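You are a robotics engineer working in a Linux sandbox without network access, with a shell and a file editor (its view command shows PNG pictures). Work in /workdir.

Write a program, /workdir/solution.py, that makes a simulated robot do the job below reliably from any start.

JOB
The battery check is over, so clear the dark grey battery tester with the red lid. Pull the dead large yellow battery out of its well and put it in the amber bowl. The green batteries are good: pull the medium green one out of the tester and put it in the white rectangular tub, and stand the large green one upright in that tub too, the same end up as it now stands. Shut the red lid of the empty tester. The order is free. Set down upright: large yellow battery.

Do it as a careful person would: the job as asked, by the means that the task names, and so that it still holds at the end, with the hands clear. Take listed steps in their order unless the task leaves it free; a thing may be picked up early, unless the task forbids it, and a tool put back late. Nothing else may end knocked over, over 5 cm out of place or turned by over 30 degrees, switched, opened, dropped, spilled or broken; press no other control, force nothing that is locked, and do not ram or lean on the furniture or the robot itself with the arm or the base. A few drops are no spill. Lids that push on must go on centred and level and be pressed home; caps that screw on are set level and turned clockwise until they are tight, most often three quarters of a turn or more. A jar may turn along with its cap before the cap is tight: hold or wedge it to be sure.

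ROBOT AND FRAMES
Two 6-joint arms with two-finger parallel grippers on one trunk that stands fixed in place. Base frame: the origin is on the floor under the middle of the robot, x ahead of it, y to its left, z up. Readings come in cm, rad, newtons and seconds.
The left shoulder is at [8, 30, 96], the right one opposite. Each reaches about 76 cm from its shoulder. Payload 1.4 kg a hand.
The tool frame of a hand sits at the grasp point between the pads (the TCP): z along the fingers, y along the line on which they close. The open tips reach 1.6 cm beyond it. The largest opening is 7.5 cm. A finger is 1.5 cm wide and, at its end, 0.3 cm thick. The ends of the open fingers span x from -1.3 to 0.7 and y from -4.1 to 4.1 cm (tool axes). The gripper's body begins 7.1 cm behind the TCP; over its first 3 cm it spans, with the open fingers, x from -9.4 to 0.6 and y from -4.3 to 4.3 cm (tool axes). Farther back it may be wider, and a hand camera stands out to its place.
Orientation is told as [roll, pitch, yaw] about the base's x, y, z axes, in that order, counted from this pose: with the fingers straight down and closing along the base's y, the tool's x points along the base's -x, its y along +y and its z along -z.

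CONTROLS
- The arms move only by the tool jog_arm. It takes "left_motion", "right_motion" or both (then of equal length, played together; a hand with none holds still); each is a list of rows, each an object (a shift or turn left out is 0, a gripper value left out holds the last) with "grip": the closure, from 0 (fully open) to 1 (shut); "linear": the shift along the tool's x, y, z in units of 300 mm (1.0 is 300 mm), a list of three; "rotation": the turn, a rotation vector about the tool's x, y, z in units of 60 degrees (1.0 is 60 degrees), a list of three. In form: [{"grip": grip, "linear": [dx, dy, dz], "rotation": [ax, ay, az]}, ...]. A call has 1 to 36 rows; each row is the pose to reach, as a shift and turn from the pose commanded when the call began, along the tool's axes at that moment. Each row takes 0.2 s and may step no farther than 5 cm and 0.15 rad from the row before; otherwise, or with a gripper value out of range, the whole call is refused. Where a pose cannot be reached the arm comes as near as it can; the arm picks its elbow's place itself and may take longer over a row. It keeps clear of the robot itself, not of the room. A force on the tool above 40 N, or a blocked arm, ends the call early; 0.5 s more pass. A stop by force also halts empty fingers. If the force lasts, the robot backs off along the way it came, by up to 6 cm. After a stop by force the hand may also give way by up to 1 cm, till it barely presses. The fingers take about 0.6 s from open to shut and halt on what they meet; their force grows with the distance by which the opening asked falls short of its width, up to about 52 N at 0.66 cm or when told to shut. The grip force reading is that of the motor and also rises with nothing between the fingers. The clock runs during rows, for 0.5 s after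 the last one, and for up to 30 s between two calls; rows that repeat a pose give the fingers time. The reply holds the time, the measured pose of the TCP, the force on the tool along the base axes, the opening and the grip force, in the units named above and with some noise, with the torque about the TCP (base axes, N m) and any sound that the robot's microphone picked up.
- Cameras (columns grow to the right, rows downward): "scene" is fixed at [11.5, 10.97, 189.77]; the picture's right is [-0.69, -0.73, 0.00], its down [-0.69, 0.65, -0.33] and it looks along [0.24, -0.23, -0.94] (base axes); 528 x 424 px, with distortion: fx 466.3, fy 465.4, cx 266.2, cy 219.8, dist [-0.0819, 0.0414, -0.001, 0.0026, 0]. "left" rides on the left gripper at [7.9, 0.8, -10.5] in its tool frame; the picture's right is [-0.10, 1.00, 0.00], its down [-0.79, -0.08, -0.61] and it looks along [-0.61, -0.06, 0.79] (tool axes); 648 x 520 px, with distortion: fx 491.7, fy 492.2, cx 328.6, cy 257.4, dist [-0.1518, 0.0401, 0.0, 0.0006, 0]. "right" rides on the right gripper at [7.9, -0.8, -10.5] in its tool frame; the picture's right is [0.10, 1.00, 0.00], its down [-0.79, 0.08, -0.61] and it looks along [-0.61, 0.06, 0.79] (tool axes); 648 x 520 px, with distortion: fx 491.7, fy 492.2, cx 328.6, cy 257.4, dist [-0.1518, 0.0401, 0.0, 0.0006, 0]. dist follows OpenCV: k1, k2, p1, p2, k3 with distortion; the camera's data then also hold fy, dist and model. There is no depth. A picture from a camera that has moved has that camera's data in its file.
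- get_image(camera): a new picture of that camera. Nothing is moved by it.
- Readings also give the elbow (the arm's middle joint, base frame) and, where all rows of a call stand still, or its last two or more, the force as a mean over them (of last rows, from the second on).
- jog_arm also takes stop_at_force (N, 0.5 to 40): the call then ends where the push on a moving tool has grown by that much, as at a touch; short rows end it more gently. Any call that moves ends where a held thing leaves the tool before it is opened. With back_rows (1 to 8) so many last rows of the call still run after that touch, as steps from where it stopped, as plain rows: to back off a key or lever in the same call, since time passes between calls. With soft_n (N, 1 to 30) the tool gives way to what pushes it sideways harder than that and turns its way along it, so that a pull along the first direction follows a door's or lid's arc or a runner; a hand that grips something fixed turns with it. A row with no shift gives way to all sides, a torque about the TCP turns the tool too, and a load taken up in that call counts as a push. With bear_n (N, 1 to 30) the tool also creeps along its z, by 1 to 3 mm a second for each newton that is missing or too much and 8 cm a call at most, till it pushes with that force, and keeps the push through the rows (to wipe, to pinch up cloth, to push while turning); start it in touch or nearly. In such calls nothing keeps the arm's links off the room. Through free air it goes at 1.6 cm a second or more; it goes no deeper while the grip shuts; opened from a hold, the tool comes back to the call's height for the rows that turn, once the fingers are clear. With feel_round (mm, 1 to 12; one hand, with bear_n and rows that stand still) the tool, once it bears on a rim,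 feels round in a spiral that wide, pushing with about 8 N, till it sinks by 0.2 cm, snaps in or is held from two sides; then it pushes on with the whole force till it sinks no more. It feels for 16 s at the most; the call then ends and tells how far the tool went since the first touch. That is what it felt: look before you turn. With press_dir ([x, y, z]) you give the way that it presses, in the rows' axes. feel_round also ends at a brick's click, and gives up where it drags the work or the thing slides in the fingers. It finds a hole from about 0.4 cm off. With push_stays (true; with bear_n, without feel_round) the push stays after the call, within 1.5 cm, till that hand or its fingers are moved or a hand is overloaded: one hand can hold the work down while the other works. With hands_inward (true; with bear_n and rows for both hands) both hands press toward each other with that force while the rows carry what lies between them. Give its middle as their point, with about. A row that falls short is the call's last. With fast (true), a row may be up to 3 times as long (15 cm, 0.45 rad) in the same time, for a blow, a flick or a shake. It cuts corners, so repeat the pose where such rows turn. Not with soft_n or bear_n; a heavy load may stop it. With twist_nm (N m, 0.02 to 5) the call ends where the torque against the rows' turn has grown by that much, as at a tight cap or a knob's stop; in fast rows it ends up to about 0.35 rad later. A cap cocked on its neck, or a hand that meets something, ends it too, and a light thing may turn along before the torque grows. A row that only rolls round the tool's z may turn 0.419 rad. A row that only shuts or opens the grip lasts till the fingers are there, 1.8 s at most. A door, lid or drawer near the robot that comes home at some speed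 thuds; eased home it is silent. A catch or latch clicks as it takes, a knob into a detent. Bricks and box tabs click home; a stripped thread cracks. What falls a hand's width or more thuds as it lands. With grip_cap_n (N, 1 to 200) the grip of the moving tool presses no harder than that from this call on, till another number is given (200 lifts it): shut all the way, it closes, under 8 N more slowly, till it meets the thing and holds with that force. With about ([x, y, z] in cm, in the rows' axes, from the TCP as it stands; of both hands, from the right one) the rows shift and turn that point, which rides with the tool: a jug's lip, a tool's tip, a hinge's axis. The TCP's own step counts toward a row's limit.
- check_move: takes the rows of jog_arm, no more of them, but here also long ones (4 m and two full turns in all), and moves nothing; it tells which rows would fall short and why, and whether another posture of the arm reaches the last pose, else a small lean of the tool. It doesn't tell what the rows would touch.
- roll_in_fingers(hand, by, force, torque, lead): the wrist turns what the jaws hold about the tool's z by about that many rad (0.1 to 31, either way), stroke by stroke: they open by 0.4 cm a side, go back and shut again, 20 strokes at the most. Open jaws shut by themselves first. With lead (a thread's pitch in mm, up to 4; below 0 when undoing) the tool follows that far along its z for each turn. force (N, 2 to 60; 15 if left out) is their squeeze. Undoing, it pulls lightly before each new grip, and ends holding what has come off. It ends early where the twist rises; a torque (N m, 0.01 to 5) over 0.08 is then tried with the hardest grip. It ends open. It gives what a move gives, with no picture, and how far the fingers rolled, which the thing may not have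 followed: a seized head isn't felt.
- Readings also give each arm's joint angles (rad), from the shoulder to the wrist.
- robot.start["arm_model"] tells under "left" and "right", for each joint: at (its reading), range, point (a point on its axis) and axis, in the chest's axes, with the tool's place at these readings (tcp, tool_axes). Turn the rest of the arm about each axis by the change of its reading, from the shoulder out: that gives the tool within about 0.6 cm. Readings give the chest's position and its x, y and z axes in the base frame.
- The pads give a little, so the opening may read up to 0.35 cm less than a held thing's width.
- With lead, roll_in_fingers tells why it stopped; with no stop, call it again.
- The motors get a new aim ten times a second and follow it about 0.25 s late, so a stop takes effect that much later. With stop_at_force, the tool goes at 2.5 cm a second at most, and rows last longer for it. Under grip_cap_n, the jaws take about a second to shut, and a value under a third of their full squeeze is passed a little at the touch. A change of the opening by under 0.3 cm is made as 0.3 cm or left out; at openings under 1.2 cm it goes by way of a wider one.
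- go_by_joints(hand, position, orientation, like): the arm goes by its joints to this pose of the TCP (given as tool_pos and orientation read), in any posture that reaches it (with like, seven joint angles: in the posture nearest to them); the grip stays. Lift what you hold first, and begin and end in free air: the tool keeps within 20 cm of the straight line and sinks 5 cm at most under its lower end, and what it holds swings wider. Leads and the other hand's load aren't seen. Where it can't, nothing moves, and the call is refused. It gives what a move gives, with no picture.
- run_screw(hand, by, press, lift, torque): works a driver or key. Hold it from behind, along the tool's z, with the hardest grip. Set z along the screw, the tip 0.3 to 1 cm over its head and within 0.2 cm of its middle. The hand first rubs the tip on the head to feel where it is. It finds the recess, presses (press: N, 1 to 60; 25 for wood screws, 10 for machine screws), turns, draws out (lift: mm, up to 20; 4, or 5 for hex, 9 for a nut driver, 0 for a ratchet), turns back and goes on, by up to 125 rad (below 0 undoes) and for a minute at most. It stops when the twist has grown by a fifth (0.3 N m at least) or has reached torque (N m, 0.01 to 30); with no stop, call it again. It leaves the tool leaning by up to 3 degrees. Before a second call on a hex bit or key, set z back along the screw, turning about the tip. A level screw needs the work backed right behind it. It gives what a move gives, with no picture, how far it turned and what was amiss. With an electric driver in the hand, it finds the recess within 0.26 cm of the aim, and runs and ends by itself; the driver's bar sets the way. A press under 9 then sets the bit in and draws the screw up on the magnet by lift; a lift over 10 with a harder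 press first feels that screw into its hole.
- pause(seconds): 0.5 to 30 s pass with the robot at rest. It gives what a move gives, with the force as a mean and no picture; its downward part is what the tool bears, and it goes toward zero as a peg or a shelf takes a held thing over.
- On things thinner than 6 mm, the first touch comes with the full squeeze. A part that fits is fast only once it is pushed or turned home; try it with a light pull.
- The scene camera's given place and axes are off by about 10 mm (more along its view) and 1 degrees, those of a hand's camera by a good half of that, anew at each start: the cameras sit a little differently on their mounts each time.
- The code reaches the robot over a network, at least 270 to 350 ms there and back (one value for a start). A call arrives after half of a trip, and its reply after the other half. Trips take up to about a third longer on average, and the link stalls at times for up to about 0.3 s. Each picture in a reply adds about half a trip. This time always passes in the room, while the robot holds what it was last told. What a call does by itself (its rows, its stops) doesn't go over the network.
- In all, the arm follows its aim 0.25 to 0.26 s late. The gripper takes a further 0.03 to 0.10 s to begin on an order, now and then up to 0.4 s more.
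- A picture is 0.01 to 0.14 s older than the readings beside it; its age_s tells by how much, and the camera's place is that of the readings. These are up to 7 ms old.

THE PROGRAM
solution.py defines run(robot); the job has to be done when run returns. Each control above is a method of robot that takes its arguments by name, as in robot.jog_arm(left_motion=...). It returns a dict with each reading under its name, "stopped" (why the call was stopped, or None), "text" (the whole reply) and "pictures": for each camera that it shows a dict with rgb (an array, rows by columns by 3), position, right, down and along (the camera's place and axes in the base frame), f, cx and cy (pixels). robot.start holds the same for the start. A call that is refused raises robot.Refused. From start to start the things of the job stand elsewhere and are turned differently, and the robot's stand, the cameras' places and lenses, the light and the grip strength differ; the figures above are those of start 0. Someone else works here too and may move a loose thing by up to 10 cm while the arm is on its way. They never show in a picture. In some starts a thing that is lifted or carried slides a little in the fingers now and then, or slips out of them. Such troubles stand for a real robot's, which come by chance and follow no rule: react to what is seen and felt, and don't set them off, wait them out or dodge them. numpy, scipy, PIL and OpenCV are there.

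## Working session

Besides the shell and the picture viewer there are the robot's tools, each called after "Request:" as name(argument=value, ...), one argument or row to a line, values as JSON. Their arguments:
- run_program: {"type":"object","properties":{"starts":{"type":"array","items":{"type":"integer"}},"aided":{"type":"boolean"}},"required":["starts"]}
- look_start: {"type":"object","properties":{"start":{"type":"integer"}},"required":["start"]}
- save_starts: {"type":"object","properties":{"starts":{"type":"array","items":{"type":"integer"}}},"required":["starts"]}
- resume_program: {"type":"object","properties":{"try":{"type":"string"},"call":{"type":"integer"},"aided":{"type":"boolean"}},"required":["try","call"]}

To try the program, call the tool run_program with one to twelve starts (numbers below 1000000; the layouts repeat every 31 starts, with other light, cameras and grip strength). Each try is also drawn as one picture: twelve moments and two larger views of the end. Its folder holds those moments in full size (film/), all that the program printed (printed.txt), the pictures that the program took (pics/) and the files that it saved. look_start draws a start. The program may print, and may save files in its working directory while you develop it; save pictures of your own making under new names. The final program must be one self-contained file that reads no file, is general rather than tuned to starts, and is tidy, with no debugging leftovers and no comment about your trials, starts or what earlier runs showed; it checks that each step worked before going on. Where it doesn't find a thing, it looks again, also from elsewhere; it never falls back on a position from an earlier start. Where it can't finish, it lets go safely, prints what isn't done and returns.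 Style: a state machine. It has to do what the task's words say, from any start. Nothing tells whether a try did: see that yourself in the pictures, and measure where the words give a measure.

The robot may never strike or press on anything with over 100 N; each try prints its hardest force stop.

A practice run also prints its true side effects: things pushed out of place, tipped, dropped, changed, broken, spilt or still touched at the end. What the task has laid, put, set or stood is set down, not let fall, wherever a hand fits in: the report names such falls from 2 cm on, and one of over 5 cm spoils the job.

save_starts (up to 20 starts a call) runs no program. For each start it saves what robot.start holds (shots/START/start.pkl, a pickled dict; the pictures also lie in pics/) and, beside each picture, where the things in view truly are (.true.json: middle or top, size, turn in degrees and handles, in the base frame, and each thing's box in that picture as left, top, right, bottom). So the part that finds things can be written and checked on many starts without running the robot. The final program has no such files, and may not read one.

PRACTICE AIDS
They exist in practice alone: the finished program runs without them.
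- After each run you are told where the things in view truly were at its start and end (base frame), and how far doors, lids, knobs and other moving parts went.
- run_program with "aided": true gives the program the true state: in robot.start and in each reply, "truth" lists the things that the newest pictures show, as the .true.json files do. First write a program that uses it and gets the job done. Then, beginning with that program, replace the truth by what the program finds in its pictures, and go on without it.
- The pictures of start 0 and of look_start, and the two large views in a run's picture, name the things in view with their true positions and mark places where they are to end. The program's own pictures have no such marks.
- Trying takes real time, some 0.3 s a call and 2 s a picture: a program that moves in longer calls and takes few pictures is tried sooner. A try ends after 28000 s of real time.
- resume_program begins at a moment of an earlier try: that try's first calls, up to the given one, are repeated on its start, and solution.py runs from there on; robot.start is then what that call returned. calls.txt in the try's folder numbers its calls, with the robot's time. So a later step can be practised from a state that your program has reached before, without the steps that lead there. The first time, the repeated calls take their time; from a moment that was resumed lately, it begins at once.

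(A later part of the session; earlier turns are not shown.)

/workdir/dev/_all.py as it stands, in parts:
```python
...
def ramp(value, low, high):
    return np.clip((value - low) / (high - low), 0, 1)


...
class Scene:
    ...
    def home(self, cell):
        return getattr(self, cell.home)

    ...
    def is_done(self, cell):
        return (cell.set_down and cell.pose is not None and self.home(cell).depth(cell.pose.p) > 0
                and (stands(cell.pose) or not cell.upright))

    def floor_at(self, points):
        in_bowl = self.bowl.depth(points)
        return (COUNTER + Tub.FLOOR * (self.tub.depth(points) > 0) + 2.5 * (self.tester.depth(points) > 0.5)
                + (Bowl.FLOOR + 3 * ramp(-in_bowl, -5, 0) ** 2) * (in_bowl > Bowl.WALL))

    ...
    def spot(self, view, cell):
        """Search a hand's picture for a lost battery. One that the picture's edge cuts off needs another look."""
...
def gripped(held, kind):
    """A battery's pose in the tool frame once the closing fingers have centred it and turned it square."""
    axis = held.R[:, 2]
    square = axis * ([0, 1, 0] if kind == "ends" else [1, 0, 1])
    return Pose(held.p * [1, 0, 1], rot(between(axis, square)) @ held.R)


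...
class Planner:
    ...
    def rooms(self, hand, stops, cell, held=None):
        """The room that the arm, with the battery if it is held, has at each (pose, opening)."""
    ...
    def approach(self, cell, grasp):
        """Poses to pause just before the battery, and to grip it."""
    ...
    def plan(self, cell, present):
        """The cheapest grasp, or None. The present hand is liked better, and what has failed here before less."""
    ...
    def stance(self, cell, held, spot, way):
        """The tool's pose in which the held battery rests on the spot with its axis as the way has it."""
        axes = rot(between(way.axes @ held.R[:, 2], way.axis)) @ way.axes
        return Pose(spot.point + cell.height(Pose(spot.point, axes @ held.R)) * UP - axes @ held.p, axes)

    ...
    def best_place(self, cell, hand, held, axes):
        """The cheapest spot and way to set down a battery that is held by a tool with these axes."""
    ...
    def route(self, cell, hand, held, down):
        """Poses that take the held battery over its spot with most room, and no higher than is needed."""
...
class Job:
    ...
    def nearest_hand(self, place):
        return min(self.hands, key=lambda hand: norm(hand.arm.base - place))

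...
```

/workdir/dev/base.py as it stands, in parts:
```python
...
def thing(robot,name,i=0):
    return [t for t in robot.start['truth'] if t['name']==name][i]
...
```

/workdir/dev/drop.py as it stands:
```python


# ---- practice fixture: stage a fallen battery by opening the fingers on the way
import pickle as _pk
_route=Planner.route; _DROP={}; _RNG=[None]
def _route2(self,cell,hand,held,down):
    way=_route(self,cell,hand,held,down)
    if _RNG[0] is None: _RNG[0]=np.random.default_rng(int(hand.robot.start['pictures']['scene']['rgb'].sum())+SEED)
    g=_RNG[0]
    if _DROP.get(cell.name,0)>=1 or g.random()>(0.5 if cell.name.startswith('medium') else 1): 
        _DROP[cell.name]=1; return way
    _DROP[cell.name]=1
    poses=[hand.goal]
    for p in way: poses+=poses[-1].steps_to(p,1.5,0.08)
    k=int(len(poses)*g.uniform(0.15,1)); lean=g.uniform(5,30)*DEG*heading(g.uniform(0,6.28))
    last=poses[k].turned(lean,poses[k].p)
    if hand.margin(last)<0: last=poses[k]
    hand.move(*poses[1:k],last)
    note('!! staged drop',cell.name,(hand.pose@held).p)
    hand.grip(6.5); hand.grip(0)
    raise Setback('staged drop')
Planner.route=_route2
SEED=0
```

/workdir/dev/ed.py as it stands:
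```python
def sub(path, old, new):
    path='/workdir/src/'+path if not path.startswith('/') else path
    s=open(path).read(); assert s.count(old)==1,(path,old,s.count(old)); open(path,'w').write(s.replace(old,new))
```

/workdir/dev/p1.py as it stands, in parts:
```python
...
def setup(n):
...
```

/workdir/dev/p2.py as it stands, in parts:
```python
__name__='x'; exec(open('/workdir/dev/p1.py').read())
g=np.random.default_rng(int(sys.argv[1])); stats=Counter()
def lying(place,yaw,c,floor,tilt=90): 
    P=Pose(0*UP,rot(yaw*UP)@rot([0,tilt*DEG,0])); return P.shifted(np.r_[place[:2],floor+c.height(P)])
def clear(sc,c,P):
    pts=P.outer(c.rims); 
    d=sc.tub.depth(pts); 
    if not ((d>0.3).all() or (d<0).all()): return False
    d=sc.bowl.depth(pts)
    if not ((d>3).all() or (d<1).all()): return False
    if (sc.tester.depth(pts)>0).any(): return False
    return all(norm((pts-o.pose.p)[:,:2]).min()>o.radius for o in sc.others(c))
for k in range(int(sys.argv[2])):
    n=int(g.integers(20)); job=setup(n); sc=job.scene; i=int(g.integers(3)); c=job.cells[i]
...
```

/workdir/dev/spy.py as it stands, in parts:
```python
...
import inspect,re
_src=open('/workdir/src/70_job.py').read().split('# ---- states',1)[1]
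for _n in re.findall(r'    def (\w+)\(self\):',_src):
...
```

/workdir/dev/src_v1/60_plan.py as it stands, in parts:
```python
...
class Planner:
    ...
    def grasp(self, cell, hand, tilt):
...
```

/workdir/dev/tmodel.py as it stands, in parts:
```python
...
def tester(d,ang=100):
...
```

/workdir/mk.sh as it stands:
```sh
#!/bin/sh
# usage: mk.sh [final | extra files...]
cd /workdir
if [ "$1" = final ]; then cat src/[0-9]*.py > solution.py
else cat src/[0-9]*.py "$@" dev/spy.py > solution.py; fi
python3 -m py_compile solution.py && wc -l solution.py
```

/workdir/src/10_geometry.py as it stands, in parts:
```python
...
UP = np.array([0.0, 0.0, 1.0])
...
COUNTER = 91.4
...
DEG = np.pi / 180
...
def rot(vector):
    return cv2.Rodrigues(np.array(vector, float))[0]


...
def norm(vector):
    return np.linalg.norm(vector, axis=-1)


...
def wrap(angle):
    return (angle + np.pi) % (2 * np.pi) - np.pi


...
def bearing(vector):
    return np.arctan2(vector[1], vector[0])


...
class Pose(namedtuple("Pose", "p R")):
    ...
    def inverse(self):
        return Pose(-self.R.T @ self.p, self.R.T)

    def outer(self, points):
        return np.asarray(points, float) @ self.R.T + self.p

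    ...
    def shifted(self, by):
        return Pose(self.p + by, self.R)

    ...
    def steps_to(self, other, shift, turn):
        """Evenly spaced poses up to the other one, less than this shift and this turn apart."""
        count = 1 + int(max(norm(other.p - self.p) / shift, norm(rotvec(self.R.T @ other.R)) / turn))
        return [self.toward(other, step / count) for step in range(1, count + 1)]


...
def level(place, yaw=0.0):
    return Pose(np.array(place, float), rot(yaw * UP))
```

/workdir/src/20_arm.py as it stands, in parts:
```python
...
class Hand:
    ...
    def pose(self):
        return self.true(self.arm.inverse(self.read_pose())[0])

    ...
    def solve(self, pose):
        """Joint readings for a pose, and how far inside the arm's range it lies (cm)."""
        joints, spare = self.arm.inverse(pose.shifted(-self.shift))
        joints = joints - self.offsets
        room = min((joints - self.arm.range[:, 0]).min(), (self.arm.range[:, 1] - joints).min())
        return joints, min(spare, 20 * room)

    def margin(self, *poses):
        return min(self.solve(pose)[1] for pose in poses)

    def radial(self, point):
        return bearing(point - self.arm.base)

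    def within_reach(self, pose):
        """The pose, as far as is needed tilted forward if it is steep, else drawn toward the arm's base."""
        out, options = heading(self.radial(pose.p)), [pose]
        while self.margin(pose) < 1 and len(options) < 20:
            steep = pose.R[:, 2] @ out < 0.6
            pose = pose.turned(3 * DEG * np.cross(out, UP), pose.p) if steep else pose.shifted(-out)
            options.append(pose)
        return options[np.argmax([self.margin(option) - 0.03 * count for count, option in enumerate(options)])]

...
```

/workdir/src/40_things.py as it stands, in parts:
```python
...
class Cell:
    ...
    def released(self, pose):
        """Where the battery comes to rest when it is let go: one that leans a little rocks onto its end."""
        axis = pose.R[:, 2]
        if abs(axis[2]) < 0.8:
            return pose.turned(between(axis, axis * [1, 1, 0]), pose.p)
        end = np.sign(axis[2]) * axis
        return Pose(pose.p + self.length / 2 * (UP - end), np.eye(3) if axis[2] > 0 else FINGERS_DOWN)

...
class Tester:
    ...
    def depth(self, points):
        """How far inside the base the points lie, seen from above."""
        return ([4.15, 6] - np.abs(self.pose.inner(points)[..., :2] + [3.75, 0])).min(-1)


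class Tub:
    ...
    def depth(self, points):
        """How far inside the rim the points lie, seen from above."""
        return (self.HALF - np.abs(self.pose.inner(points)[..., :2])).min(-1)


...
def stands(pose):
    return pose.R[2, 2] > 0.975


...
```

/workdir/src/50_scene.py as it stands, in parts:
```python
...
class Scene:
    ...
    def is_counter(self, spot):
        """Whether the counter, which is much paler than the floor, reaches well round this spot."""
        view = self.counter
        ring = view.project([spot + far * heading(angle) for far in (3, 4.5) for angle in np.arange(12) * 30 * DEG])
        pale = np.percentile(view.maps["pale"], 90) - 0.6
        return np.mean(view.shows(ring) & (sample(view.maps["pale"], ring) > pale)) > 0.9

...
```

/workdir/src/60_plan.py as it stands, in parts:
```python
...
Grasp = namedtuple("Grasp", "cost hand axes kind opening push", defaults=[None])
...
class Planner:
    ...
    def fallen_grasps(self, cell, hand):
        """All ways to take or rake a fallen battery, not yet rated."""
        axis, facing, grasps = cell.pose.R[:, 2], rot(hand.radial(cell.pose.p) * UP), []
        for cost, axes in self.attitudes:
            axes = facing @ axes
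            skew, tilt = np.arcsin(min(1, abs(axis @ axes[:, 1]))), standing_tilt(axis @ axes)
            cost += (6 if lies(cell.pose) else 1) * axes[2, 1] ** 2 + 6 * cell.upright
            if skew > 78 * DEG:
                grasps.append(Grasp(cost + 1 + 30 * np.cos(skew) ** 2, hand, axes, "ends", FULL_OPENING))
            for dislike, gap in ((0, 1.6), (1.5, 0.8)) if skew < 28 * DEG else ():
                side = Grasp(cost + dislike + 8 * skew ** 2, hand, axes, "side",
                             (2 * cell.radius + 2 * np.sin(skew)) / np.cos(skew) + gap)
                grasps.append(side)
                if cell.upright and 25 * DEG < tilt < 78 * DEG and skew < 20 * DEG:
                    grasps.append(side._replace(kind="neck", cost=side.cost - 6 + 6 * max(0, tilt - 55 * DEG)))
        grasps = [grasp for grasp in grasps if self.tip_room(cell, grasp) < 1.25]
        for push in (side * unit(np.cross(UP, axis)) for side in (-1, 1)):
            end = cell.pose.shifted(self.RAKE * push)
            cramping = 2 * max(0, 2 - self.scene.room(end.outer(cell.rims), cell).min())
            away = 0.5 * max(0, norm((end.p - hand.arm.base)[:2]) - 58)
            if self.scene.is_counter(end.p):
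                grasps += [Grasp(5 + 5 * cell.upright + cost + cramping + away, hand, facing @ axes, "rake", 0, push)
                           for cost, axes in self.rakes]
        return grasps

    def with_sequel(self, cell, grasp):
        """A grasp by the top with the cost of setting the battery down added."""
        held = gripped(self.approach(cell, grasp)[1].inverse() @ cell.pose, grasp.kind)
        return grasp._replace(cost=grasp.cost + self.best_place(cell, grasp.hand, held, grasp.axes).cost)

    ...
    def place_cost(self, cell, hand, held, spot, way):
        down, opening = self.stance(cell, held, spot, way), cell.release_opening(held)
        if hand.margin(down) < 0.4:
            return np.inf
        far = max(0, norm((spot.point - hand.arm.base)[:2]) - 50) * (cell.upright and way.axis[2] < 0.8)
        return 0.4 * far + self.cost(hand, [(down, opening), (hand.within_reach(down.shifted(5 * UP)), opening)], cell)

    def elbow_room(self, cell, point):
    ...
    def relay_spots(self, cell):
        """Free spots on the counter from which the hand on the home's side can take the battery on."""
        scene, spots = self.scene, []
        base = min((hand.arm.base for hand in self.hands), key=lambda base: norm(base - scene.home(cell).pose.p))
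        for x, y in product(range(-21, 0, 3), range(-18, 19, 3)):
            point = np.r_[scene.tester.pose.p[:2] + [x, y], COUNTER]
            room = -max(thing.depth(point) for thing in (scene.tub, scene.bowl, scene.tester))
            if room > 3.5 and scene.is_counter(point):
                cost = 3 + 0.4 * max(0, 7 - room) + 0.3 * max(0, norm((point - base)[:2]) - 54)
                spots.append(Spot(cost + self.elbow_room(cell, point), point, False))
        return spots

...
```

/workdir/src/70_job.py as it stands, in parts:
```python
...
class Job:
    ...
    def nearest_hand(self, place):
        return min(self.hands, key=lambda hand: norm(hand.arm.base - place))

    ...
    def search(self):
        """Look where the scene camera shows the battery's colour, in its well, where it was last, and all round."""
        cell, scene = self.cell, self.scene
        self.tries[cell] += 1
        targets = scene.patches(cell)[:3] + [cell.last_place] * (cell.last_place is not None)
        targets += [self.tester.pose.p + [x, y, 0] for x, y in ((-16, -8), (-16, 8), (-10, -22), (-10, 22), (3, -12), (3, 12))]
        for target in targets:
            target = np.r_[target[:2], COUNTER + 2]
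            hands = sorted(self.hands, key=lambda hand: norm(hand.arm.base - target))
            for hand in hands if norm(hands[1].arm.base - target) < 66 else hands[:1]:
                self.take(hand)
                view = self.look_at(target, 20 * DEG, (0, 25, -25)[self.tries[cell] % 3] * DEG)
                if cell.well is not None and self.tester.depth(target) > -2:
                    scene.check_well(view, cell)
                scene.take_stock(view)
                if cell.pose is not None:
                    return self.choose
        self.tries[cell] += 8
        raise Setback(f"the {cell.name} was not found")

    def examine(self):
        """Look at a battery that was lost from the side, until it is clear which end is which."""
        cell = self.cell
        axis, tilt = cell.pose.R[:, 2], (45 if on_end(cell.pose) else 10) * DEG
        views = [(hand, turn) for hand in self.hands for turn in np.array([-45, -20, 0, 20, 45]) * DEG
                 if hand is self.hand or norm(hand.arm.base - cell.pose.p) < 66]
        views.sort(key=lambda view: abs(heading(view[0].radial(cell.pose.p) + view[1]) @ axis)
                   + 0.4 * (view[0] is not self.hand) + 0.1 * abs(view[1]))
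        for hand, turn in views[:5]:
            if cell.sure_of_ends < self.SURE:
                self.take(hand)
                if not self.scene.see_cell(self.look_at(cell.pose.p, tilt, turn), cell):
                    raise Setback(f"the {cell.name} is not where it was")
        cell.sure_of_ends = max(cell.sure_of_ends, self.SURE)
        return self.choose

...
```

```bash
cd /workdir && cat > dev/p4.py <<'E'
__name__='x'; exec(open('/workdir/dev/p1.py').read())
_t=open('/workdir/dev/p2.py').read(); exec(_t[_t.index('def lying'):_t.index('for k in range')])
def sample_case(g):
  while True:
    n=int(g.integers(20)); job=setup(n); sc=job.scene; i=int(g.integers(3)); c=job.cells[i]
    if i>0:
        sc.cells[0].pose=level(sc.tub.pose.outer([4*g.choice([-1,1]),0,3.45])); sc.cells[0].set_down=True
    start=c.pose.p; home=sc.home(c); c.in_well=False
    where=g.choice(['counter','counter','home','wall','head'])
    for _ in range(300):
        yaw=g.uniform(0,6.28)
        if where in('counter','head'):
            p=start+g.uniform(0,1)*(home.pose.p-start)+np.r_[g.normal(0,4,2),0]
            if (where=='counter' and home.depth(p)>0) or p[0]<sc.tester.pose.p[0]-23: continue
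        elif where=='home' or home is sc.bowl: p=home.pose.outer([g.uniform(-8,8),g.uniform(-5,5),0]) if home is sc.tub else home.pose.p+np.r_[g.normal(0,1.5,2),0]
        else:
            if g.random()<0.6: p=home.pose.outer([g.uniform(-7,7),g.choice([-1,1])*(6.6-c.radius),0]); yaw=bearing(home.pose.R[:,0])+g.choice([0,np.pi])
            else: p=home.pose.outer([g.choice([-1,1])*(9.6-c.radius),g.uniform(-4,4),0]); yaw=bearing(home.pose.R[:,1])+g.choice([0,np.pi])
        P=lying(p,yaw,c,sc.floor_at(p),180 if where=='head' else 90)
        if clear(sc,c,P):
            c.pose=P; c.set_down=False; return n,job,c,where,yaw
def sequence(job,c):
    sc,pl=job.scene,job.planner; out=[]; hand=job.hands[0]; T=0
    for step in range(7):
        if sc.is_done(c): return out,True,T
        t0=time.time(); gr=pl.plan(c,hand); T=max(T,time.time()-t0)
        if not gr: return out+['NONE'],False,T
        hand=gr.hand; pl.tried.append((c.pose.p,gr)); s=f"{gr.kind}{hand.side[0].upper()}{gr.cost:.0f}"
        if gr.kind=='rake':
            for far in np.arange(0.25,3.6,0.25):
                if not clear(sc,c,c.pose.shifted(0.25*gr.push)): break
                c.pose=c.pose.shifted(0.25*gr.push)
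            out.append(s); continue
        grip=pl.approach(c,gr)[1]; held=gripped(grip.inverse()@c.pose,gr.kind); hand.joints=hand.solve(hand.within_reach(grip.shifted(3*UP)))[0]
        t0=time.time(); p=pl.best_place(c,hand,held,gr.axes); T=max(T,time.time()-t0)
        if p.spot is None: return out+[s+'>NOPLACE'],False,T
        down=pl.stance(c,held,p.spot,p.way); way=[hand.goal]
        for q in pl.route(c,hand,held,down)+[down.shifted(1.5*UP)]: way+=way[-1].steps_to(q,1.5,0.1)
        m=hand.margin(*way); r=pl.rooms(hand,[(q,3.2) for q in way[2:]],c,held).min()
        lean=np.arccos(min(1,abs(p.way.axis[2])))/DEG
        out.append(s+f">{'H' if p.spot.is_home else 'r'}{p.cost:.0f}"+(f"/lean{lean:.0f}" if 1<lean<40 else '')+(f"!m{m:.1f}" if m<-0.5 else '')+(f"!r{r:.1f}" if r<-0.5 else ''))
        c.pose=c.released(down@held); c.set_down=True
    return out,sc.is_done(c),T
if len(sys.argv)>2:
  g=np.random.default_rng(int(sys.argv[1])); st=Counter()
  for k in range(int(sys.argv[2])):
    n,job,c,where,yaw=sample_case(g); h=job.nearest_hand(c.pose.p)
    head=f"{k:2d} L{n:<2d} {c.name[:8]:8s} {where:7s} d{norm((c.pose.p-h.arm.base)[:2]):3.0f} a{wrap(yaw-h.radial(c.pose.p))/DEG:5.0f}"
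    out,ok,T=sequence(job,c); st[len(out) if ok else 'fail']+=1
    print(head,'|',' '.join(out),'' if ok else 'FAIL',f"{T:.0f}s" if T>4 else '',flush=True)
  print(st)
E
(python3 dev/p4.py 1 30 > /tmp/a1.txt &  python3 dev/p4.py 2 30 > /tmp/a2.txt; wait); cat /tmp/a1.txt /tmp/a2.txt
```

```text
 0 L9  large ye head    d 43 a   47 | topL14>r14 neckL3>H3/lean6  13s
 1 L5  medium g home    d 56 a   94 | rakeR9 sideR2>H2  
 2 L7  large ye counter d 54 a  122 | rakeL11 rakeL12 sideL9>H9 neckL5>H4/lean12  
 3 L8  large ye wall    d 63 a -145 | sideL8>r12 neckL2>H0  
 4 L14 large ye home    d 51 a   34 | sideL7>H11 sideL7>H9 neckL7>H4/lean12  
 5 L4  large ye counter d 55 a -139 | sideL8>r12 neckL2>H0  
 6 L5  large ye counter d 57 a  124 | sideL9>H9!r-0.7 neckL5>H4/lean18  
 7 L3  medium g wall    d 57 a  180 | sideR14>H1  
 8 L11 large gr counter d 47 a   55 | sideR7>H11 neckR5>H5/lean12  
 9 L9  medium g head    d 42 a   85 | topL1>H0  
10 L15 medium g counter d 64 a -105 | rakeL9 sideR4>H1  
11 L16 large gr counter d 46 a -166 | neckR2>H1  
12 L15 large gr home    d 52 a   71 | sideR10>H13 neckR5>H4/lean12  
13 L19 large gr head    d 56 a -161 | topL17>r16 neckL2>r3 topR1>H1  45s
14 L2  large ye counter d 53 a  176 | sideL7>H10 sideL7>H10 neckL7>H4/lean12  
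15 L2  large ye wall    d 53 a -154 | sideL6>H10 sideL8>H10 neckL7>H4/lean12  
16 L15 large gr home    d 51 a  -31 | sideR10>H13 sideR9>H12 neckR6>H5/lean12  
17 L1  large gr home    d 60 a -137 | endsR10>H13 endsR7>H13 sideR8>H13 neckR7>H5/lean18  
18 L0  medium g counter d 41 a  178 | sideR0>H0  
19 L4  medium g wall    d 64 a  142 | rakeR13 sideR2>H1  
20 L12 large ye counter d 59 a   17 | sideL18>r13 neckL3>H3/lean6  
21 L5  large ye counter d 61 a  136 | sideL7>H9 neckL5>H4/lean12  
22 L9  medium g home    d 42 a    2 | rakeR6 sideR0>H0  
23 L19 large gr counter d 55 a  138 | sideL7>r14 neckL2>H2  4s
24 L2  large gr counter d 55 a  -85 | endsL7>r13 neckL2>H2  
25 L4  medium g wall    d 63 a   56 | rakeR8 rakeR7 endsR4>H3  
26 L12 large gr head    d 65 a  171 | NONE FAIL 37s
27 L5  medium g home    d 58 a    7 | sideR2>H1  
28 L19 medium g counter d 67 a  -69 | rakeL10 rakeL8 endsL2>r3 sideR1>H0  
29 L0  medium g counter d 38 a   48 | sideL1>r3 sideL0>r3 sideL1>r3 endsR2>H1  
Counter({2: 14, 3: 6, 1: 5, 4: 4, 'fail': 1})
 0 L16 large gr counter d 45 a  101 | endsL7>r11 neckL2>H1  
 1 L5  large gr home    d 52 a   42 | sideR7>H12 neckR6>H4/lean6  
 2 L18 large ye wall    d 51 a   -4 | sideL6>H11 sideL8>H10 neckL7>H4/lean12  
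 3 L0  large gr counter d 37 a   18 | sideR7>H11 neckR5>H5/lean12  
 4 L6  large ye home    d 50 a  138 | sideL7>H9 neckL5>H4/lean12  
 5 L12 large ye counter d 58 a  -40 | endsL8>H10 endsL8>H10 sideL8>H11 sideL8>H12 neckL8>H4/lean12  
 6 L8  large ye wall    d 62 a  -26 | sideL8>r14 neckL2>H0  
 7 L10 medium g counter d 57 a -178 | sideL7>H2  
 8 L10 medium g home    d 60 a   -8 | sideR1>H1  
 9 L19 medium g wall    d 59 a -100 | endsR12>H2  
10 L18 medium g counter d 48 a   71 | endsR4>H1  
11 L15 large ye wall    d 60 a -152 | sideL7>r12 neckL2>H0  
12 L9  large gr head    d 47 a  127 | topR12>H11 neckR4>H1  44s
13 L0  medium g wall    d 46 a   88 | sideR16>H1  
14 L11 large ye counter d 54 a  -19 | sideL8>H11 sideL7>H9 neckL5>H4/lean18  
15 L16 medium g head    d 46 a  -20 | topL2>H0  
16 L19 large gr counter d 58 a  112 | neckL5>H1  
17 L14 medium g home    d 43 a  161 | sideR1>H1  
18 L5  large gr home    d 49 a   47 | sideR8>H13 sideR8>H11 neckR6>H5/lean18  
19 L18 large gr counter d 52 a   21 | sideR7>H11 neckR7>H4/lean6  
20 L19 medium g head    d 55 a   58 | topR1>H0  
21 L19 large gr counter d 60 a   63 | sideL8>r14 neckL2>H2  5s
22 L13 medium g home    d 56 a  110 | endsR5>H2  
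23 L2  medium g counter d 56 a  123 | endsL1>r4 sideR1>H1  
24 L11 large gr wall    d 30 a  122 | rakeR13 neckR5>H5/lean12  
25 L13 large ye counter d 55 a  142 | sideL9>H11 sideL7>H12 neckL8>H4/lean12  
26 L0  large ye counter d 47 a  177 | endsR10>r11 neckR2>H0  
27 L1  medium g home    d 58 a -143 | sideR3>H1  
28 L9  medium g home    d 43 a  178 | sideR1>H1  
29 L14 large gr head    d 48 a -106 | topR12>H11 neckR5>H4/lean6  33s
Counter({2: 13, 1: 12, 3: 4, 5: 1})
```

```bash
cd /workdir && python3 - <<'E'
import sys,re; sys.path.insert(0,'/workdir/dev')
from ed import sub
P='60_plan.py'
sub(P,'''        far = max(0, norm((spot.point - hand.arm.base)[:2]) - 50) * (cell.upright and way.axis[2] < 0.8)
        return 0.4 * far + self.cost(hand, [(down, opening), (hand.within_reach(down.shifted(5 * UP)), opening)], cell)
''','''        cost = self.cost(hand, [(down, opening), (hand.within_reach(down.shifted(5 * UP)), opening)], cell)
        if cell.upright and way.axis[2] < 0.8:
            cost += 6 * spot.is_home + 0.4 * max(0, hand.distance(spot.point) - 51)
        return cost
''')
sub(P,'''        base = min((hand.arm.base for hand in self.hands), key=lambda base: norm(base - scene.home(cell).pose.p))
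        for x, y in product(range(-21, 0, 3), range(-18, 19, 3)):
            point = np.r_[scene.tester.pose.p[:2] + [x, y], COUNTER]
            room = -max(thing.depth(point) for thing in (scene.tub, scene.bowl, scene.tester))
            if room > 3.5 and scene.is_counter(point):
                cost = 3 + 0.4 * max(0, 7 - room) + 0.3 * max(0, norm((point - base)[:2]) - 54)
''','''        taker = min(self.hands, key=lambda hand: hand.distance(scene.home(cell).pose.p))
        for x, y in product(range(-21, 0, 3), range(-45, 46, 3)):
            point = np.r_[scene.tester.pose.p[:2] + [x, y], COUNTER]
            room = -max(thing.depth(point) for thing in (scene.tub, scene.bowl, scene.tester))
            if room > 3.5 and (x < -9 or abs(y) < 19) and scene.is_counter(point):
                cost = 3 + 0.4 * max(0, 7 - room) + 0.3 * max(0, taker.distance(point) - 54) + 0.02 * abs(y)
''')
sub(P,'''            away = 0.5 * max(0, norm((end.p - hand.arm.base)[:2]) - 58)
''','''            away = 0.5 * max(0, hand.distance(end.p) - 58)
''')
sub(P,'''        axis, facing, grasps = cell.pose.R[:, 2], rot(hand.radial(cell.pose.p) * UP), []
''','''        axis, facing, grasps = cell.pose.R[:, 2], rot(hand.radial(cell.pose.p) * UP), []
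        detour = 3 * ramp(hand.distance(self.scene.home(cell).pose.p), 58, 68)
''')
sub(P,'''axes[2, 1] ** 2 + 6 * cell.upright
''','''axes[2, 1] ** 2 + 6 * cell.upright + detour
''')
sub(P,'Grasp(5 + 5 * cell.upright + cost','Grasp(6 + 5 * cell.upright + cost')
sub(P,'''        """A grasp by the top with the cost of setting the battery down added."""
''','''        """A grasp by the top with the cost of setting the battery down added. To lay it, a flat grasp is best."""
        if cell.upright and not stands(cell.pose):
            return grasp._replace(cost=grasp.cost + 25 * max(0, -grasp.axes[2, 2] - 0.5))
''')
sub('20_arm.py','''    def within_reach''','''    def distance(self, point):
        return norm((point - self.arm.base)[:2])

    def within_reach''')
sub('50_scene.py','for far in (3, 4.5) for','for far in (3, 5.5) for')
J='70_job.py'
sub(J,'key=lambda hand: norm(hand.arm.base - place))','key=lambda hand: hand.distance(place))')
sub(J,'key=lambda hand: norm(hand.arm.base - target))','key=lambda hand: hand.distance(target))')
sub(J,'norm(hands[1].arm.base - target) < 66','hands[1].distance(target) < 66')
sub(J,'norm(hand.arm.base - cell.pose.p) < 66','hand.distance(cell.pose.p) < 66')
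E
(python3 dev/p4.py 1 45 > /tmp/a1.txt &  python3 dev/p4.py 2 45 > /tmp/a2.txt; wait); cat /tmp/a1.txt /tmp/a2.txt | awk '/Counter|FAIL|!|s$/ || NF>=12'
```

```text
 0 L9  large ye head    d 43 a   47 | topL7>r14 neckL3>H3/lean6  
 1 L5  medium g home    d 56 a   94 | rakeR10 sideR2>H2  
 2 L7  large ye counter d 54 a  122 | rakeL12 rakeL13 sideL9>r12 neckL2>H0  
 3 L8  large ye wall    d 63 a -145 | sideL9>r12 neckL3>H0  
 4 L14 large ye home    d 51 a   34 | sideL7>r15 neckL7>H4/lean12  
 5 L4  large ye counter d 55 a -139 | sideL9>r12 neckL2>H0  
 6 L5  large ye counter d 57 a  124 | sideL9>r12 neckL2>H0  
 8 L11 large gr counter d 47 a   55 | sideR7>r13 neckR2>H2  
10 L15 medium g counter d 64 a -105 | rakeL10 sideR4>H1  
12 L15 large gr home    d 52 a   71 | sideR10>r15 neckR5>H2  
13 L19 large gr head    d 56 a -161 | topL2>r17 neckL6>H5/lean6  
14 L2  large ye counter d 53 a  176 | sideL7>r12 neckL2>H0  
15 L2  large ye wall    d 53 a -154 | sideL6>r12 neckL2>H0  4s
16 L15 large gr home    d 51 a  -31 | sideR10>r16 neckR2>H1  5s
17 L1  large gr home    d 60 a -137 | endsR10>r12 neckR2>H1  
19 L4  medium g wall    d 64 a  142 | rakeR14 sideR2>H1  
20 L12 large ye counter d 59 a   17 | sideL18>r13 neckL3>H3/lean6  
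21 L5  large ye counter d 61 a  136 | sideL7>r12 neckL2>H0  
22 L9  medium g home    d 42 a    2 | rakeR7 sideR0>H0  
23 L19 large gr counter d 55 a  138 | sideR8>r17 neckR5>H1  8s
24 L2  large gr counter d 55 a  -85 | sideR8>r13 neckR2>H1  6s
25 L4  medium g wall    d 63 a   56 | rakeR9 rakeR8 endsR4>H3  
26 L12 large gr head    d 65 a  171 | topR16>r14 neckR2>H1  5s
28 L19 medium g counter d 67 a  -69 | rakeL11 rakeL9 endsL5>r5 sideR1>H0  
30 L12 large gr home    d 55 a -179 | sideR8>r14 neckR3>H1  9s
31 L18 large gr head    d 47 a  146 | topL1>r13 neckL3>H2  
32 L18 medium g home    d 44 a  153 | rakeR17 sideR16>H0  
34 L16 large gr home    d 30 a  -72 | endsR10>r11 neckR2>H1  5s
37 L11 medium g counter d 56 a -165 | rakeR12 sideR1>H1  
38 L15 medium g wall    d 59 a  101 | rakeR8 sideR2>H1  
39 L8  large ye wall    d 62 a  107 | endsL10>r11 neckL3>H1  
40 L14 large ye home    d 51 a   67 | sideL7>r15 neckL2>H0  
41 L0  large ye head    d 59 a  -99 | topL23>r13 neckL3>H2  
42 L3  large gr counter d 57 a  -29 | endsR9>r13 neckR2>H1  
43 L7  large ye counter d 60 a   34 | rakeL11 sideL9>r14 neckL5>H3/lean6  
Counter({2: 31, 1: 10, 4: 2, 3: 2})
 0 L16 large gr counter d 45 a  101 | endsL8>r11 neckL3>H3  
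 1 L5  large gr home    d 52 a   42 | sideR7>r15 neckR4>H4/lean6  
 2 L18 large ye wall    d 51 a   -4 | sideL6>r13 neckL3>H3/lean6  
 3 L0  large gr counter d 37 a   18 | sideR7>r13 neckR2>H1  
 4 L6  large ye home    d 50 a  138 | sideL7>r12 neckL2>H0  
 5 L12 large ye counter d 58 a  -40 | endsL8>r11 neckL2>H0  
 6 L8  large ye wall    d 62 a  -26 | sideL9>r14 neckL3>H0  
11 L15 large ye wall    d 60 a -152 | sideL8>r12 neckL2>H0  
12 L9  large gr head    d 47 a  127 | topL1>r13 neckL3>H1  
14 L11 large ye counter d 54 a  -19 | sideL8>r13 neckL3>H3/lean6  
18 L5  large gr home    d 49 a   47 | sideR8>r15 neckR4>H4/lean6  
19 L18 large gr counter d 52 a   21 | sideR7>r13 neckR4>H4/lean6  
21 L19 large gr counter d 60 a   63 | sideR8>H19 neckR7>H4/lean12  
23 L2  medium g counter d 56 a  123 | endsL4>r4 sideR1>H1  
24 L11 large gr wall    d 30 a  122 | rakeR14 neckR5>H5/lean12  
25 L13 large ye counter d 55 a  142 | sideL9>r14 neckL2>H0  
26 L0  large ye counter d 47 a  177 | endsR11>r11 neckR2>H0  
29 L14 large gr head    d 48 a -106 | topL1>r16 sideR7>r14 endsR7>r11 neckR5>H5/lean18  4s
30 L19 medium g counter d 68 a -101 | rakeL17 rakeL19 rakeL18 rakeR21 rakeR19 rakeR22 rakeL21 FAIL 
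31 L14 medium g counter d 70 a -134 | NONE FAIL 
32 L3  large gr home    d 56 a -161 | sideR13>r13 neckR2>H1  9s
36 L0  large ye counter d 53 a  -25 | endsR24>r11 neckR4>H3/lean6  
37 L10 large gr home    d 58 a  -82 | sideR11>r13 neckR2>H1  
38 L15 large ye head    d 67 a -117 | topL20>r13!r-1.4 neckL4>H3/lean6  
41 L5  medium g wall    d 58 a   39 | rakeR8 sideR1>H0  
42 L5  large ye home    d 49 a    2 | sideL6>r14 neckL4>H4/lean18  
44 L3  medium g counter d 63 a  104 | rakeL8 rakeL6 sideR2>H1  
Counter({2: 23, 1: 18, 'fail': 2, 4: 1, 3: 1})
```

```bash
cd /workdir && python3 - <<'E'
s=open('dev/drop.py').read()
s=s.replace("if hand.margin(last)<0: last=poses[k]","if hand.margin(last)<1: last=poses[k]")
open('dev/drop.py','w').write(s)
E
./mk.sh dev/drop.py
```

```text
2052 solution.py
```

Request:
run_program(
  starts=[0,3],
  aided=true,
)

```text
start 0: the program ran to its end; ended at 484 s after 258 calls; force stops 0; side effects: large battery was let fall 5 cm into its place; picture: runs/035_start0/film.png
truly, at the start (base frame, cm): large battery middle [52.0, -6.6, 95.6], turned -90.0 degrees; amber bowl middle [51.6, 9.9, 93.6], turned -72.0 degrees; medium battery middle [52.0, -10.8, 96.2], turned -90.0 degrees; battery tub middle [44.2, -32.2, 93.4], turned -9.0 degrees; large battery middle [39.8, -19.0, 94.4], turned 147.0 degrees; battery tester lid middle [55.4, -10.0, 101.3], turned to 100.0 degrees (shut 0.0, open 100.0); led candle middle [59.1, 27.4, 99.4], turned 10.0 degrees; bunch of bananas middle [62.6, 46.3, 108.7], turned -90.0 degrees; led candle middle [60.6, -37.7, 99.3], turned 60.0 degrees; banana stand middle [65.1, 45.7, 106.5], turned -90.0 degrees; headlamp switch middle [46.7, -79.0, 98.2], slid to -0.0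 (shut 0.0, open 0.2); headlamp head middle [46.0, -78.9, 95.0], turned to 0.0 degrees (shut 0.0, open 60.0); bunch of bananas middle [62.8, -62.6, 107.7], turned -90.0 degrees; headlamp middle [50.4, -79.4, 95.8], turned -96.0 degrees
truly, at the end (base frame, cm): large battery middle [52.2, 9.0, 95.0], turned 38.0 degrees; amber bowl middle [51.6, 9.9, 93.6], turned -72.0 degrees; medium battery middle [41.7, -31.3, 94.3], turned -105.0 degrees; battery tub middle [44.4, -31.6, 93.4], turned -8.0 degrees; large battery middle [49.1, -32.1, 94.8], turned -119.0 degrees; battery tester lid middle [52.4, -10.2, 99.2], turned to -0.0 degrees (shut 0.0, open 100.0); led candle middle [60.6, -37.7, 99.3], turned 60.0 degrees; led candle middle [59.1, 27.4, 99.4], turned 10.0 degrees; banana stand middle [65.1, 45.7, 106.5], turned -90.0 degrees; bunch of bananas middle [62.8, -62.6, 107.7], turned -90.0 degrees; headlamp switch middle [46.7, -79.0, 98.2], slid to -0.0 (shut 0.0, open 0.2); headlamp head middle [46.0, -78.9, 95.0], turned to 0.0 degrees (shut 0.0, open 60.0); battery tester middle [50.9, -10.3, 95.0], turned -89.0 degrees
truly, parts that move: battery tester lid turns from 0 (shut) to 100 (open) degrees: 100 at the start, -0 to 100 on the way, -0 at the end; headlamp switch slides from 0 (shut) to 2 (open) mm: -0 at the start, -0 to -0 on the way, -0 at the end; headlamp head turns from 0 (shut) to 60 (open) degrees: 0 at the start, 0 to 0 on the way, 0 at the end; two-way radio talk key slides from 0 (shut) to 2 (open) mm: -0 at the start, -0 to -0 on the way, -0 at the end; two-way radio clear key slides from 0 (shut) to 1 (open) mm: -0 at the start, -0 to -0 on the way, -0 at the end; two-way radio zero key slides from 0 (shut) to 1 (open) mm: -0 at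 the start, -0 to -0 on the way, -0 at the end; two-way radio enter key slides from 0 (shut) to 1 (open) mm: -0 at the start, -0 to -0 on the way, -0 at the end; two-way radio weather key slides from 0 (shut) to 2 (open) mm: -0 at the start, -0 to -0 on the way, -0 at the end
carry: staged drop
carry: staged drop
The job is done.

start 3: the program ran to its end; ended at 591 s after 316 calls; force stops 0; side effects: d cell3 was dropped, not set down; large battery was let fall 5 cm into its place; picture: runs/035_start3/film.png
truly, at the start (base frame, cm): large battery middle [67.0, 18.4, 95.6], turned -90.0 degrees; amber bowl middle [60.0, 37.0, 93.6], turned 85.0 degrees; medium battery middle [67.0, 14.2, 96.2], turned -90.0 degrees; battery tub middle [60.8, -12.8, 93.4], turned -81.0 degrees; large battery middle [54.0, 11.7, 94.4], turned -51.0 degrees; battery tester lid middle [70.4, 15.0, 101.3], turned to 100.0 degrees (shut 0.0, open 100.0); battery tester middle [66.2, 15.0, 95.0], turned -90.0 degrees; led candle middle [75.6, -12.7, 99.3], turned 60.0 degrees; led candle middle [74.1, 52.4, 99.4], turned 10.0 degrees; bunch of bananas middle [77.8, -37.6, 107.7], turned -90.0 degrees; banana stand middle [80.2, -35.8, 106.5], turned -90.0 degrees
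truly, at the end (base frame, cm): large battery middle [60.6, 36.3, 95.0], turned -72.0 degrees; amber bowl middle [60.0, 37.0, 93.6], turned 85.0 degrees; medium battery middle [61.0, -16.0, 94.3], turned -116.0 degrees; battery tub middle [60.6, -12.9, 93.4], turned -83.0 degrees; large battery middle [59.4, -8.1, 94.8], turned 159.0 degrees; battery tester lid middle [67.0, 15.3, 99.2], turned to -0.0 degrees (shut 0.0, open 100.0); headlamp switch middle [61.7, -54.0, 98.2], slid to -0.0 (shut 0.0, open 0.2); headlamp head middle [61.0, -53.9, 95.0], turned to 0.0 degrees (shut 0.0, open 60.0); tail cap middle [60.5, -70.7, 107.2], turned -160.0 degrees; headlamp middle [65.4, -54.4, 95.8], turned -96.0 degrees; short flashlight switch middle [59.9, -68.9, 95.8], slid to -0.0 (shut 0.0, open 0.2)
truly, parts that move: battery tester lid turns from 0 (shut) to 100 (open) degrees: 100 at the start, -0 to 100 on the way, -0 at the end; headlamp switch slides from 0 (shut) to 2 (open) mm: -0 at the start, -0 to -0 on the way, -0 at the end; headlamp head turns from 0 (shut) to 60 (open) degrees: 0 at the start, 0 to 0 on the way, 0 at the end; short flashlight switch slides from 0 (shut) to 2 (open) mm: -0 at the start, -0 to -0 on the way, -0 at the end; two-way radio clear key slides from 0 (shut) to 1 (open) mm: -0 at the start, -0 to -0 on the way, -0 at the end; two-way radio zero key slides from 0 (shut) to 1 (open) mm: -0 at the start, -0 to -0 on the way, -0 at the end; two-way radio enter key slides from 0 (shut) to 1 (open) mm: -0 at the start, -0 to -0 on the way, -0 at the end; two-way radio three key slides from 0 (shut) to 1 (open) mm: -0 at the start, -0 to -0 on the way, -0 at the end
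carry: staged drop
carry: staged drop
The job is done.
```

```bash
cd /workdir; ls; wc -l src/*; cat mk.sh; cat dev/drop.py; ls -d runs/* 2>/dev/null | tail -5; ls | head -80
```

```text
__pycache__
dev
hm.py
mk.sh
mont.py
ov.py
pics
runs
shots
solution.py
src
start0
summ.py
v
zoom.py
  115 src/10_geometry.py
  237 src/20_arm.py
  306 src/30_vision.py
  281 src/40_things.py
  276 src/50_scene.py
  293 src/60_plan.py
  413 src/70_job.py
 1921 total
#!/bin/sh
# usage: mk.sh [final | extra files...]
cd /workdir
if [ "$1" = final ]; then cat src/[0-9]*.py > solution.py
else cat src/[0-9]*.py "$@" dev/spy.py > solution.py; fi
python3 -m py_compile solution.py && wc -l solution.py


# ---- practice fixture: stage a fallen battery by opening the fingers on the way
import pickle as _pk
_route=Planner.route; _DROP={}; _RNG=[None]
def _route2(self,cell,hand,held,down):
    way=_route(self,cell,hand,held,down)
    if _RNG[0] is None: _RNG[0]=np.random.default_rng(int(hand.robot.start['pictures']['scene']['rgb'].sum())+SEED)
    g=_RNG[0]
    if _DROP.get(cell.name,0)>=1 or g.random()>(0.5 if cell.name.startswith('medium') else 1): 
        _DROP[cell.name]=1; return way
    _DROP[cell.name]=1
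    poses=[hand.goal]
    for p in way: poses+=poses[-1].steps_to(p,1.5,0.08)
    k=int(len(poses)*g.uniform(0.15,1)); lean=g.uniform(5,30)*DEG*heading(g.uniform(0,6.28))
    last=poses[k].turned(lean,poses[k].p)
    if hand.margin(last)<1: last=poses[k]
    hand.move(*poses[1:k],last)
    note('!! staged drop',cell.name,(hand.pose@held).p)
    hand.grip(6.5); hand.grip(0)
    raise Setback('staged drop')
Planner.route=_route2
SEED=0
runs/033_start3
runs/034_start0
runs/034_start3
runs/035_start0
runs/035_start3
__pycache__
dev
hm.py
mk.sh
mont.py
ov.py
pics
runs
shots
solution.py
src
start0
summ.py
v
zoom.py
```

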